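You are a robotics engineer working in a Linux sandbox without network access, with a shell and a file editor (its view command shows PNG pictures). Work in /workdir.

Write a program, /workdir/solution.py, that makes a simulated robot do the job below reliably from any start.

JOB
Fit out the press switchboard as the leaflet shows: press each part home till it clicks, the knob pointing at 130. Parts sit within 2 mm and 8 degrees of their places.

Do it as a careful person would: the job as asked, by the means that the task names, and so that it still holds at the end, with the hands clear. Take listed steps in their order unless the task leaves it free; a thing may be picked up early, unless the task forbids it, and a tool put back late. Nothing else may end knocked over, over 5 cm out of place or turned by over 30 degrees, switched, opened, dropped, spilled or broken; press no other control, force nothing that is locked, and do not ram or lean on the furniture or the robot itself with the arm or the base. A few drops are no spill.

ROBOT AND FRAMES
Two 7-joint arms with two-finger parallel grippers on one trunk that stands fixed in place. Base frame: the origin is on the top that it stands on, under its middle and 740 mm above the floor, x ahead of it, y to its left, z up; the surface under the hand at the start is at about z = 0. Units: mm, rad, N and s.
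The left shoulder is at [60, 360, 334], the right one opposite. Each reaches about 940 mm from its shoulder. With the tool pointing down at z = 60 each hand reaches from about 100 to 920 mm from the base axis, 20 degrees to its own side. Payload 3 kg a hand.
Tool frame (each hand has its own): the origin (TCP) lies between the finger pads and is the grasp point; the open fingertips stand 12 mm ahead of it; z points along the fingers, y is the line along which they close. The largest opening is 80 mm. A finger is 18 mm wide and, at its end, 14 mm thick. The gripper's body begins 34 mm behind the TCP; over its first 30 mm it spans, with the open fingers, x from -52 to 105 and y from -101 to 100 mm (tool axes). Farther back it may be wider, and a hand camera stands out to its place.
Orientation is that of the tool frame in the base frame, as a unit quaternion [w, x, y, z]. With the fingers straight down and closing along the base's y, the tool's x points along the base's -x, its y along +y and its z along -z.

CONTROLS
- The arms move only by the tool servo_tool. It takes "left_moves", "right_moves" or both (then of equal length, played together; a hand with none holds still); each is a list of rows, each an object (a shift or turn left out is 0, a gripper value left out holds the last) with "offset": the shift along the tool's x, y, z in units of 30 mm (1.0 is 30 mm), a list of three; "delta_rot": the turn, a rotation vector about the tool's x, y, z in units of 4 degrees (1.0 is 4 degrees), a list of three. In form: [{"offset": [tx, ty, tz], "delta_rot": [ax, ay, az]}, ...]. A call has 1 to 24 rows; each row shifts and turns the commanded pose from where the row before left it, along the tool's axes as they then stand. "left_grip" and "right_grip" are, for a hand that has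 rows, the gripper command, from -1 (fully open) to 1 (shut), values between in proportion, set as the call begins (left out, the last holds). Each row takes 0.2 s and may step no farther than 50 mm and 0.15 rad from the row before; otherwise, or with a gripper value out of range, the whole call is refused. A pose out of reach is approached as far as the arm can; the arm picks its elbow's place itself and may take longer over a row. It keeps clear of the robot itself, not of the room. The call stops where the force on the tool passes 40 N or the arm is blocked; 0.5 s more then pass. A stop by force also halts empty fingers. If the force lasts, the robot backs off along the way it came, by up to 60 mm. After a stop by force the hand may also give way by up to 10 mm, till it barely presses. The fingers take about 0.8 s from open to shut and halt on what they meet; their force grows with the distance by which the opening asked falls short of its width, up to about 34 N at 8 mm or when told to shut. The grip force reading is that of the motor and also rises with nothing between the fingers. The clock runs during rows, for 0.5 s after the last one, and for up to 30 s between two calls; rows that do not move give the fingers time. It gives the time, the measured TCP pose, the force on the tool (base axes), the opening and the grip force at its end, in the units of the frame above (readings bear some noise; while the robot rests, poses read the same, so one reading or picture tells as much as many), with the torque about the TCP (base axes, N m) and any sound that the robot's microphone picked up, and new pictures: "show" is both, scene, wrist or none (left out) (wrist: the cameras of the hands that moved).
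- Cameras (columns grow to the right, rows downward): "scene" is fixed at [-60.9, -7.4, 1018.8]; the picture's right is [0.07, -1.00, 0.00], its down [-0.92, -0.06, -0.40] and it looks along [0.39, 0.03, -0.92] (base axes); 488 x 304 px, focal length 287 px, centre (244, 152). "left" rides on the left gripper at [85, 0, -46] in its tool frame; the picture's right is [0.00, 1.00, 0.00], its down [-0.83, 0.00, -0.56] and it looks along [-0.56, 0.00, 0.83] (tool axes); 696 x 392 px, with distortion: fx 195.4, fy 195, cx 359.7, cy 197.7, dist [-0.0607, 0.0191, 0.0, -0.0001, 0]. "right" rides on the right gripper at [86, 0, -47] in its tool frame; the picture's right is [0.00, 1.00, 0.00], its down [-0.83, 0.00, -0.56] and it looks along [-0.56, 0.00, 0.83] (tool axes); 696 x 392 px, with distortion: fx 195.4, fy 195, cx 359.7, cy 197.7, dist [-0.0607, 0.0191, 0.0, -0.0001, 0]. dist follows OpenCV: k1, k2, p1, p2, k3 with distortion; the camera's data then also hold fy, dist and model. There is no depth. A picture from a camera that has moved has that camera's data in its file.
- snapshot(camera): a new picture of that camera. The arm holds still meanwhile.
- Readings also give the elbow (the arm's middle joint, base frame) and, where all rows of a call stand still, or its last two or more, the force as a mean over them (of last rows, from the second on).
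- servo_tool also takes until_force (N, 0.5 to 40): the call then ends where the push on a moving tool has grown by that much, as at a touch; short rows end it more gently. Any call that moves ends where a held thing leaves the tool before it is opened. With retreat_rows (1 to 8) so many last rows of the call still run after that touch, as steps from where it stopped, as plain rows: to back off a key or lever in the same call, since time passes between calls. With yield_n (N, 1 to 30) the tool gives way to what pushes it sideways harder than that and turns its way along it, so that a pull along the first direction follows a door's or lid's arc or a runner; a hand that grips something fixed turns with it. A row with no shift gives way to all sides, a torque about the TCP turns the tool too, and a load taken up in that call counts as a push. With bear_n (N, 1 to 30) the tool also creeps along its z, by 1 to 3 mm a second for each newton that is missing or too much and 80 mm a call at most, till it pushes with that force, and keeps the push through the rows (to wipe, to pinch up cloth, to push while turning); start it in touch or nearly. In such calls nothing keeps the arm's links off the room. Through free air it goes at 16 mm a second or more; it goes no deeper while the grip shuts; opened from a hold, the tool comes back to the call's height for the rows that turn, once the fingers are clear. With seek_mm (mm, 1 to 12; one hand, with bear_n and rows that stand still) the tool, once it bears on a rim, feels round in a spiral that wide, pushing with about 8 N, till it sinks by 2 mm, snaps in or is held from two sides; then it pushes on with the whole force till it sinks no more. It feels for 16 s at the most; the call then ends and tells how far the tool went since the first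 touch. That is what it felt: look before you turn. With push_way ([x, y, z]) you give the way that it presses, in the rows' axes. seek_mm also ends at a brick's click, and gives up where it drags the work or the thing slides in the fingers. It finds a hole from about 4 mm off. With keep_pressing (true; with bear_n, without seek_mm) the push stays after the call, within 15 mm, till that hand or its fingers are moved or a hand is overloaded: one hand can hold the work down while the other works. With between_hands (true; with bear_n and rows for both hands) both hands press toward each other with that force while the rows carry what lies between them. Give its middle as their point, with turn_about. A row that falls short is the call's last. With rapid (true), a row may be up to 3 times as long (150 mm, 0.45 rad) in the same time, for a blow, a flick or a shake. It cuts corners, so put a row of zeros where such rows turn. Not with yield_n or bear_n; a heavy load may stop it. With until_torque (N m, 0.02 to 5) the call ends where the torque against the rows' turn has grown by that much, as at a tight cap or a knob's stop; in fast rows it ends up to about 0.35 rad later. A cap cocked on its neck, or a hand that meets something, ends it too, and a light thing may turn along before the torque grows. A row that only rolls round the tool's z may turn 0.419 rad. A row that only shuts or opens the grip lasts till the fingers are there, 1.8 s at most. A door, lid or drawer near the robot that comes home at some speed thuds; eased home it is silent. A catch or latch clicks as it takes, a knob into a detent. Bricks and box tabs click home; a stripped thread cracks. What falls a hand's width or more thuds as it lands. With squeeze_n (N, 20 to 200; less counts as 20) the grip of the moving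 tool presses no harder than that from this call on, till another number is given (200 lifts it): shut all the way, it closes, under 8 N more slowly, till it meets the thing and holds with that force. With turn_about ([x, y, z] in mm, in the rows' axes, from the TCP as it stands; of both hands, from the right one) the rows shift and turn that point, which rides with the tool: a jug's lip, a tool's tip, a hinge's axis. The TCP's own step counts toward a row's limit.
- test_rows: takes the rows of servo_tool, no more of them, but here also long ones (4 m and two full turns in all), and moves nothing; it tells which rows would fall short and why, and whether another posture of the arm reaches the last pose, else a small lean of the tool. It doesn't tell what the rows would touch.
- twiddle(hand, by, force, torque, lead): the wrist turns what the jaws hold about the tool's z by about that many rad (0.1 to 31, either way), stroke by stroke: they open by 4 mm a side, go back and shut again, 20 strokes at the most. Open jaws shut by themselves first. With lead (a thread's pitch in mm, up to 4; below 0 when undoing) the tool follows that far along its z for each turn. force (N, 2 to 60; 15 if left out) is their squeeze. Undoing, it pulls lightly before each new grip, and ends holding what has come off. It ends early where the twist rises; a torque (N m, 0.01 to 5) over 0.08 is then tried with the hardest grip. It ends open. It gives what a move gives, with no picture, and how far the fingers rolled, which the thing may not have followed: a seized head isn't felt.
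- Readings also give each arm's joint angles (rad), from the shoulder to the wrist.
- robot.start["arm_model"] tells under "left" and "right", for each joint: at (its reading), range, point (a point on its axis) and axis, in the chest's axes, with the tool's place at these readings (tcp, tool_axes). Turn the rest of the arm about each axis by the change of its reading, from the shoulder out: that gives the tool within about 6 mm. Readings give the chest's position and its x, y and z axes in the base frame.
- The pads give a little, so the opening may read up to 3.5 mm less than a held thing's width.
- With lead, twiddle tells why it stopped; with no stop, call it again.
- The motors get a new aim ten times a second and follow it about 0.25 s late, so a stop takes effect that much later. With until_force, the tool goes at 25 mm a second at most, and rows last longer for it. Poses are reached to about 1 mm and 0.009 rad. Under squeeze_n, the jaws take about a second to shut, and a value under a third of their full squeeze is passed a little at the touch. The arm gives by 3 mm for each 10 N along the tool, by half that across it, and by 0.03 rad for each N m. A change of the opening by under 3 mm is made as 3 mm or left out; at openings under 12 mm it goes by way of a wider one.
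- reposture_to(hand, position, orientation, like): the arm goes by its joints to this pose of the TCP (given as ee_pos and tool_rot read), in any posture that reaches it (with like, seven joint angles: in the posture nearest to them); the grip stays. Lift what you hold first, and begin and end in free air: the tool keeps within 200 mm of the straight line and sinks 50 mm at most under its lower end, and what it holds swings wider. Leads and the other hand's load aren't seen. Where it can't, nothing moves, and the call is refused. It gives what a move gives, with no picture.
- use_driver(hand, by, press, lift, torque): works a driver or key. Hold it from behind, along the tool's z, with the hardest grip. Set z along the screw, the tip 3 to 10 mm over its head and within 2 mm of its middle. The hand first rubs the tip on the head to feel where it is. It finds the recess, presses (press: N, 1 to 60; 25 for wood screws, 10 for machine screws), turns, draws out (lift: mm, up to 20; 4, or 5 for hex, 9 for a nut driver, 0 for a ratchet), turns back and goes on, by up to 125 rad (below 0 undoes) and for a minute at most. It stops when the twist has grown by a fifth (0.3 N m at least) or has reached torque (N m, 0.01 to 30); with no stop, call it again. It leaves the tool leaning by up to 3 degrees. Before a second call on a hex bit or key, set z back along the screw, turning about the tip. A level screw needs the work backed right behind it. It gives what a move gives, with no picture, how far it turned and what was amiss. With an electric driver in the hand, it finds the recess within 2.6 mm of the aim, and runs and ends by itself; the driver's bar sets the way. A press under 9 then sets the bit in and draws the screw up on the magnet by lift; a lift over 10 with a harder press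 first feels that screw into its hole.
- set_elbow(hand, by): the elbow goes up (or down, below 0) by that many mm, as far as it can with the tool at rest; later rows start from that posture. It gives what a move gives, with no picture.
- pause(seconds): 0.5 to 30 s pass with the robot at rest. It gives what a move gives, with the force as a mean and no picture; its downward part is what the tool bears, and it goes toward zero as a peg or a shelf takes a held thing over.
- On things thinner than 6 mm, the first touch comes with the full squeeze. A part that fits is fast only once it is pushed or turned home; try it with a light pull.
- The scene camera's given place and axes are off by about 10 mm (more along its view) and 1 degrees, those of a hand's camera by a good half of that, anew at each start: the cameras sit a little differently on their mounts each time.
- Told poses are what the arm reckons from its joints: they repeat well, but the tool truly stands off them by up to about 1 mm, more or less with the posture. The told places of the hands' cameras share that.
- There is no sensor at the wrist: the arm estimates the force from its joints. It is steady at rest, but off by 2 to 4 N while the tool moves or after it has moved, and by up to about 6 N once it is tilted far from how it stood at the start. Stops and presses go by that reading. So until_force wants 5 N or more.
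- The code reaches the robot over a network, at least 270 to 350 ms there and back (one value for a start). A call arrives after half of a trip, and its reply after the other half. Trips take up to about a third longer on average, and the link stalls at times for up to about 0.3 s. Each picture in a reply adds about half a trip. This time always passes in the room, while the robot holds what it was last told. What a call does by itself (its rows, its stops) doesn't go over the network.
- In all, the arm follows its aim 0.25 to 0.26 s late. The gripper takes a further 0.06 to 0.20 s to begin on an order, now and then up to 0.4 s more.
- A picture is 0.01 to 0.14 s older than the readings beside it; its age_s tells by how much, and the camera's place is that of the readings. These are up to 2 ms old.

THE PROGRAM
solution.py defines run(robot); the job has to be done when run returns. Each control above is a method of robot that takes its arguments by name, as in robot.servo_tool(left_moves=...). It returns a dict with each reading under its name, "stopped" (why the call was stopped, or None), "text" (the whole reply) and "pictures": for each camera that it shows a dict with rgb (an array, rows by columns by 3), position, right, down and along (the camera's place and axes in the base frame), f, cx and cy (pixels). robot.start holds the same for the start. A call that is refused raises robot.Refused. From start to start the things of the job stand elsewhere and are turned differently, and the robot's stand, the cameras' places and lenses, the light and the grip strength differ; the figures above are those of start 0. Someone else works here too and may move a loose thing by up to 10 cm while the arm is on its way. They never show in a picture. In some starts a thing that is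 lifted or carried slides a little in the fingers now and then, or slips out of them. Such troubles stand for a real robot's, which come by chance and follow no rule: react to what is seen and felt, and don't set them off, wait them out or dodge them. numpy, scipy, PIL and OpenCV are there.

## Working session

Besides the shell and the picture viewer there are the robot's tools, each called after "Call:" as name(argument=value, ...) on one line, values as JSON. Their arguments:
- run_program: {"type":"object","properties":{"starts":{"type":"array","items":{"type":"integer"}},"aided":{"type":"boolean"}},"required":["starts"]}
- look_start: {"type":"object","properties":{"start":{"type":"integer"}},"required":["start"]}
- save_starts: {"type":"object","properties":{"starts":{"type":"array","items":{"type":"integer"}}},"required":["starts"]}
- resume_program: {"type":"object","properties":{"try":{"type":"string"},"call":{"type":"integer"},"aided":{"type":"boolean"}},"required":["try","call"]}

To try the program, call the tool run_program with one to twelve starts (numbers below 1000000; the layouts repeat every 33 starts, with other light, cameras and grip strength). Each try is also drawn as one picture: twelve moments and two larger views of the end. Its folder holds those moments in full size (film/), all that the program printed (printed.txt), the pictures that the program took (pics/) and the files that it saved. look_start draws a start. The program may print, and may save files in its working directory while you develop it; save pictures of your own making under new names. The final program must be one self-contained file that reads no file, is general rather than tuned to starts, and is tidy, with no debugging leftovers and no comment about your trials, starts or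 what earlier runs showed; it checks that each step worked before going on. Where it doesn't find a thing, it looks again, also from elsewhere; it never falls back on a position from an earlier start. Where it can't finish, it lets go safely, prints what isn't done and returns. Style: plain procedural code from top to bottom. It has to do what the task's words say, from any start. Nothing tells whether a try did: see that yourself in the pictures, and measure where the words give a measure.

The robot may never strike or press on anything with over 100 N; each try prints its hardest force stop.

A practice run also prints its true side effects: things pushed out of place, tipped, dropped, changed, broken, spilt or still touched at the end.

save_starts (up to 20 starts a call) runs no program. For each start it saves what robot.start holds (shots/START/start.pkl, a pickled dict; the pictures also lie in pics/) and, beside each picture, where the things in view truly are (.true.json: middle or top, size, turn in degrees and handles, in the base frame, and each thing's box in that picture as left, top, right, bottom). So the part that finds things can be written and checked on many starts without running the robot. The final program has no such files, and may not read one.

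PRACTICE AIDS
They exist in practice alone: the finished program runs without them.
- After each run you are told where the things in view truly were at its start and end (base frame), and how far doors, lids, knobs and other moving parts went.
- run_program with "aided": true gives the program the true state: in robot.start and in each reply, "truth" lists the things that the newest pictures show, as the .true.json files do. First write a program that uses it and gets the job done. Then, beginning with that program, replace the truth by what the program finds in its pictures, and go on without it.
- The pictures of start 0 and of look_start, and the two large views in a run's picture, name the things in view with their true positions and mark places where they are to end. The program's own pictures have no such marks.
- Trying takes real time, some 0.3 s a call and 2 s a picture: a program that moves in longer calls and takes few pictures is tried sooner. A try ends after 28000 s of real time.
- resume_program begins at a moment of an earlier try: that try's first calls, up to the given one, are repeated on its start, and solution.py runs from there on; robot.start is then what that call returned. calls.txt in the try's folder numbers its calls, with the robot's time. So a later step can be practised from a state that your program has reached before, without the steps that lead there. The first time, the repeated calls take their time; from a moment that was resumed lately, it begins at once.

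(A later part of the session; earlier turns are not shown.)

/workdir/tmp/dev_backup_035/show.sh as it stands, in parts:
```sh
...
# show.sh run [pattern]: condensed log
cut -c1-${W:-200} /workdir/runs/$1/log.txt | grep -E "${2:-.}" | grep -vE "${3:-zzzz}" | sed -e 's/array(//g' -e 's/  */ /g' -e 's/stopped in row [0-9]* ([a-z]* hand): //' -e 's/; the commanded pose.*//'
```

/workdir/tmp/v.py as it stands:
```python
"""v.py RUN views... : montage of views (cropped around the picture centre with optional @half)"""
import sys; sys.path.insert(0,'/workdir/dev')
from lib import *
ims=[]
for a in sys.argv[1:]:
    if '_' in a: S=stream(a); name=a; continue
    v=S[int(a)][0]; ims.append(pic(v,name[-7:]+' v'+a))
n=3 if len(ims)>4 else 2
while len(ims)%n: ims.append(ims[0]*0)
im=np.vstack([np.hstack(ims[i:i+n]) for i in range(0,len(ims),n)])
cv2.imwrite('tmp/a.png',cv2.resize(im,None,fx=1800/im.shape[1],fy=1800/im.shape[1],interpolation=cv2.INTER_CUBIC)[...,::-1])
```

```bash
cd /workdir; grep -v "still\|sightings" runs/038_start84/log.txt | awk -F'[[|]' '$2>=330' | sed 's/the commanded pose.*//; s/stopped in row//' | cut -c1-230 | head -40
```

```text
[348|36|v45] measured fuse right 0.03 (array([-237.6,   40.3,   10.8]), array([0.2, 0.8, 0.6]), [-206, -206])
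[478|59|v75] plans fuse ['left w60 cost 10.4 b2>b2 az90 lay [  -0. -193.   25.] [-0.   1.   0.3] THEN left w44 cost 6.6 b42>c64 az90']
[500|62|v75] refused left [-1.26, 0.73, 1.9, 2.66, -1.32, 1.33, -3.11] [-1.73, 0.85, 1.63, 2.92, -1.33, 0.85, -2.94] it found no way there; nothing moved
[510|62|v75] out of reach left [-1.93, 0.39, 1.93, 2.98, -0.9, 0.43, -3.2] [352.1 275.   28.4] left hand would fall short: row 5, 6 (row 5: joint 4 at its end (1 is at the shoulder); short by 6.0 mm and 0.0 rad; another posture of
[516|62|v75] refused left [-1.33, 0.04, 1.22, 2.38, -0.65, 0.83, -3.2] [1.41, -0.85, -1.51, 2.92, -1.33, 0.85, -2.94] it found no way there; nothing moved
[536|62|v75] out of reach left [0.83, -0.24, -0.72, 3.03, -0.47, 0.3, -3.49] [352.1 275.   28.4] left hand would fall short: row 5, 6 (row 5: joint 4, 7 at its end (1 is at the shoulder); short by 7.0 mm and 0.0 rad; another postu
[544|62|v75] refused left [-1.26, 0.73, 1.9, 2.66, -1.33, 1.33, -3.11] [-1.73, 0.85, 1.63, 2.92, -1.33, 0.85, -2.94] it found no way there; nothing moved
[554|62|v75] out of reach left [-1.94, 0.39, 1.94, 2.98, -0.9, 0.43, -3.19] [352.1 275.   28.4] left hand would fall short: row 5, 6 (row 5: joint 4 at its end (1 is at the shoulder); short by 6.0 mm and 0.0 rad; another posture o
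[676|87|v105] plans fuse ['right w60 cost 10.4 b2>b2 az-0 lay [  67. -280.   25.] [-0.   1.   0.3] THEN left w44 cost 6.2 b42>c64 az90']
[696|90|v106]   at pick [-0.  -0.1 -0.5] [-0.1 -0.   0. ] None [-2.4, -0.2, 0.8]
[699|90|v106]   gripped 59.5 60.0 [-2.4, 0.0, 0.7]
[700|90|v106]   lifted [-0.2  0.3 13.4] [0.1 0.  0. ] None [-0.5, 0.1, -2.9]
[702|90|v106]   carry True [[396.0, 183.0, 130.0], [426.0, 95.0, 130.0], [442.0, 12.0, 130.0], [448.0, -65.0, 130.0], [445.0, -136.0, 130.0], [434.0, -200.0, 114.0]]
[716|90|v106]   laid [-0.2  0.2  2. ] [ 0.  -0.   0.2]  6 (right hand): the force on the tool changed by as much as was asked; 
[738|91|v109] measured fuse right 0.56 (array([  60.6, -280. ,   23.6]), array([-0. ,  1. ,  0.3]), [219, 219])
[860|111|v139] plans fuse ['left w44 cost 6.2 b42>c64 az90']
[875|112|v140]   at pick [-0.1  0.2  0.2] [-0.  -0.1 -0. ] None [0.7, -1.4, 1.0]
[877|112|v140]   gripped 43.2 44.0 [0.6, -1.2, 0.8]
[878|112|v140]   lifted [ 0.2  0.6 13.7] [ 0.1 -0.1  0.1] None [0.1, -1.6, -1.2]
[880|112|v140]   carry True [[464.0, -190.0, 196.0], [505.0, -155.0, 196.0], [518.0, -93.0, 196.0], [502.0, -13.0, 196.0], [460.0, 73.0, 196.0], [405.0, 151.0, 136.0]]
[892|112|v141]   in hand 0.29 3 
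[892|112|v141]   board 0.26 [0.5 0.  0. ] [-0.1 -0.1 -0.3] far 0.27 [0.7 0.2 0. ] [-0.1 -0.1 -0.4] 
[896|112|v141]   at lead [ 0.5 -0.6  0.4] [0.3 0.1 0. ] None
[906|112|v141]   pushed [2.6 4.  8.2] [-0.3  0.7 -0.2] []  10 (left hand): it sank and bears again, or is held from two sides; 
[907|112|v142]   in hand 0.29 2 
[907|112|v142]   board 0.25 [ 0.5 -0.1  0.1] [-0.1 -0.1 -0.3] far 0.26 [0.7 0.  0.1] [-0.1 -0.  -0.4] 
[910|112|v142]   at lead [-0.3  0.   0.2] [-0.  -0.2 -0.3] None
[920|112|v142]   pushed [1.7 4.1 7.9] [-1.4 -0.9 -0. ] []  10 (left hand): it sank and bears again, or is held from two sides; 
[921|113|v142] replan left w44 cost 9.4 b42>b42 az180 lay [  67. -280.   25.] [-0.   1.   0.3] THEN left w44 cost 6.2 b42>c64 az90
[921|113|v142]   carry True [[461.0, 77.0, 194.0], [503.0, -9.0, 194.0], [520.0, -90.0, 194.0], [506.0, -153.0, 194.0], [466.0, -189.0, 194.0], [409.0, -200.0, 113.0]]
[938|113|v142]   laid [-0.2 -0.5  2.6] [-0.1 -0.3  0.2] None
[956|114|v145] measured fuse left 0.58 (array([  60.3, -280.3,   23.7]), array([-0. ,  1. ,  0.3]), [263, 263])
[1079|134|v175] plans fuse ['left w44 cost 6.1 b42>c64 az90']
[1106|134|v176]   at pick [-0.4  0.5  0. ] [-0.  -0.1 -0.1] None [-0.6, -1.2, 2.8]
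[1109|134|v176]   gripped 43.2 44.0 [-0.7, -1.1, 2.0]
[1110|134|v176]   lifted [-0.3  0.3 14. ] [-0.  -0.1 -0.1] None [0.1, -1.0, -0.8]
[1112|134|v176]   carry True [[419.0, -129.0, 196.0], [425.0, -63.0, 196.0], [426.0, -3.0, 196.0], [423.0, 53.0, 196.0], [416.0, 105.0, 196.0], [405.0, 151.0, 136.0]]
[1116|134|v176] refused left [-0.03, 0.24, 0.8, 2.33, -1.85, 0.26, -0.18] [-0.04, 0.2, 0.76, 2.72, -0.1, -0.47, -1.45] it found no way there; nothing moved
[1129|134|v176] swing stopped left [-0.1  0.5  0.7  2.8 -0.1 -0.5 -1.4] [-0.086, 0.422, 0.681, 2.763, -0.173, -0.48, -1.382] stopped (left hand): the force on the tool passed its limit at 40 N (the readings are from after the stop
[1134|134|v176]   carry True [[421.0, 31.0, 207.0], [419.0, 64.0, 207.0], [416.0, 94.0, 207.0], [411.0, 124.0, 207.0], [405.0, 151.0, 136.0]]
```

```bash
cd /workdir; grep -H "passed its limit" runs/038_*/log.txt | sed 's/stopped in row//; s/runs.//; s/log.txt//; s/the force on the tool passed its limit//; s/(the readings.*measured one//' | cut -c1-170
```

```text
038_start81/:[907|79|v68]   at pick [-0.9  0.2  0.5] [0.1 0.1 0.1]  5 (left hand):  at 40 N  [-0.8, 1.6, 0.1]
038_start83/:[972|85|v73]   pressed [ 0.5 -0.1  0. ] [ 0.   0.1 -0.2] ['snap']  3 (right hand):  at 40 N  [-1.5, 3.5, 0.9]
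038_start84/:[1129|134|v176] swing stopped left [-0.1  0.5  0.7  2.8 -0.1 -0.5 -1.4] [-0.086, 0.422, 0.681, 2.763, -0.173, -0.48, -1.382] stopped (left hand):  at 40 N 
038_start87/:[522|57|v58]   pressed [ 0.3  0.3 -0.6] [-0.1  0.1 -0. ] ['snap']  3 (right hand):  at 40 N  [-1.4, 0.7, 1.0]
038_start88/:[349|32|v43]   pressed [ 0.3 -0.4 -0.5] [-0.  -0.1 -0. ] ['snap']  3 (right hand):  at 40 N  [1.3, 1.1, -1.4]
```

```bash
cd /workdir; grep -v "still\|sightings" runs/038_start84/log.txt | awk -F'[[|]' '$2<330' | tail -14 | sed 's/the commanded pose.*//; s/stopped in row//' | cut -c1-260; grep "sightings" runs/038_start84/log.txt | sed -n 8,16p | cut -c1-160;  export OMP_NUM_THREADS=1; python tmp/v.py 038_start84 39 40 41 42 43 44
```

```text
[231|30|v37] plans fuse ['right w44 cost 8.6 c14>c14 az-0 lay [-247.   40.   13.] [-0.   1.   0.3] THEN left w44 cost 5.8 b42>c64 az90', 'left w60 cost 10.4 b2>b2 az90 lay [  -0. -193.   25.] [-0.   1.   0.3] THEN left w44 cost 6.6 b42>c64 az90']
[256|30|v38]   at pick [ 0.2 -0.2  0. ] [ 0.1  0.1 -0.2] None [0.7, -0.9, 1.0]
[258|30|v38]   gripped 43.2 44.0 [0.6, -0.9, 1.0]
[259|30|v38]   lifted [-0.  -0.  13.5] [ 0.1  0.1 -0.2] None [1.3, 0.2, -2.7]
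[261|30|v38]   carry True [[191.0, 78.0, 128.0], [166.0, 99.0, 128.0], [138.0, 119.0, 104.0]]
[271|30|v38]   laid [-0.3  0.2  1.9] [-0.  -0.1 -0.3]  6 (right hand): the force on the tool changed by as much as was asked; 
[290|32|v41] measured fuse right 0.56 (array([-239.2,   40.1,   10.8]), array([-0. , -1. ,  0.3]), [227, 227])
[290|34|v41] plans fuse ['left w44 cost 5.7 b42>c64 az90', 'left w60 cost 10.4 b2>b2 az90 lay [  -0. -193.   25.] [-0.   1.   0.3] THEN left w44 cost 6.6 b42>c64 az90']
[311|34|v42]   at pick [-0.7  0.4  0. ] [0.  0.1 0.1] None [-0.6, -0.7, 1.9]
[314|34|v42]   gripped 43.5 44.0 [-1.6, -0.8, 1.4]
[315|34|v42]   lifted [-0.3  0.2 13.8] [ 0.1 -0.1 -0.1] None [-1.1, -0.9, -2.3]
[317|34|v42]   carry True [[185.0, 86.0, 171.0], [235.0, 60.0, 171.0], [286.0, 48.0, 171.0], [334.0, 52.0, 171.0], [371.0, 74.0, 171.0], [395.0, 108.0, 171.0], [405.0, 151.0, 136.0]]
[317|34|v42] swing stopped left [-0.2 -0.4  1.1  2.8  0.9  1.3 -0.1] [-0.012, -0.047, 0.96, 2.862, 0.764, 0.965, 0.276] stopped (left hand): the held thing left the tool; 
[318|34|v42] gave up fuse 0.0 False [143.3 119.3 101.9] [] stopped (left hand): the held thing left the tool; 
[215|20|v34] sightings cover [array([  92.5, -183.4]), array([  41.6, -137.5])]
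[370|37|v49] sightings fuse []
[400|43|v57] sightings fuse []
[430|50|v63] sightings fuse []
[478|57|v75] sightings fuse []
[572|63|v79] sightings fuse []
[598|70|v87] sightings fuse []
[625|77|v93] sightings fuse []
[676|85|v105] sightings fuse []
```

View /workdir/tmp/a.png

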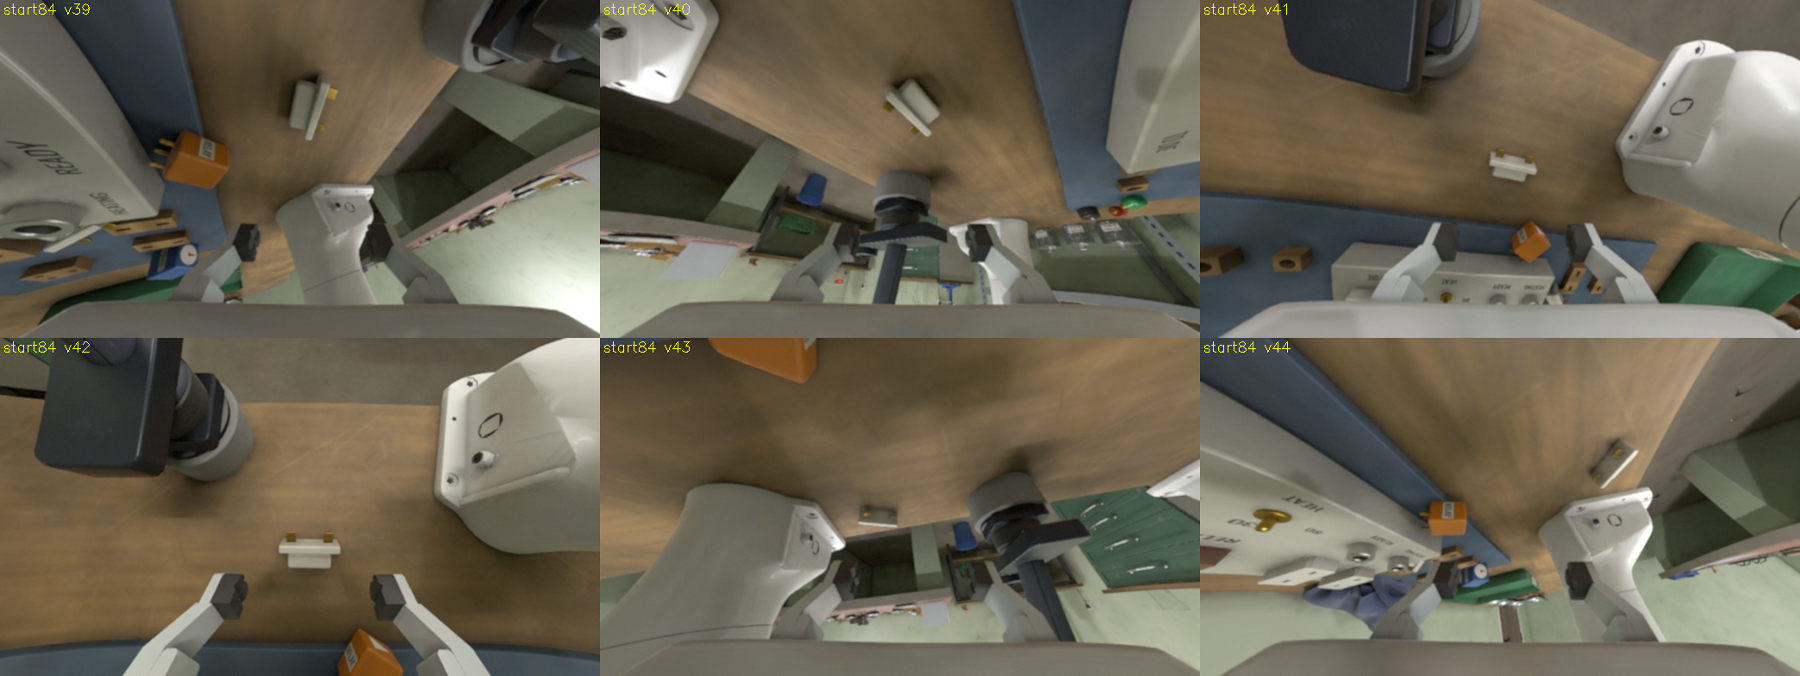

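```bash
cd /workdir; wc -l dev/*.py | tail -20
```

```text
    24 dev/base0.py
    57 dev/collect.py
    12 dev/data.py
    19 dev/devtools.py
     4 dev/ed.py
    43 dev/exp_rep.py
    62 dev/g0.py
    29 dev/lib.py
    17 dev/mont.py
   105 dev/p1_geom.py
   165 dev/p2_models.py
   413 dev/p3_arm.py
   541 dev/p4_vision.py
   396 dev/p5_plan.py
   543 dev/p6_task.py
    25 dev/res.py
     7 dev/sum.py
    47 dev/vt.py
    84 dev/x0.py
  2593 total
```

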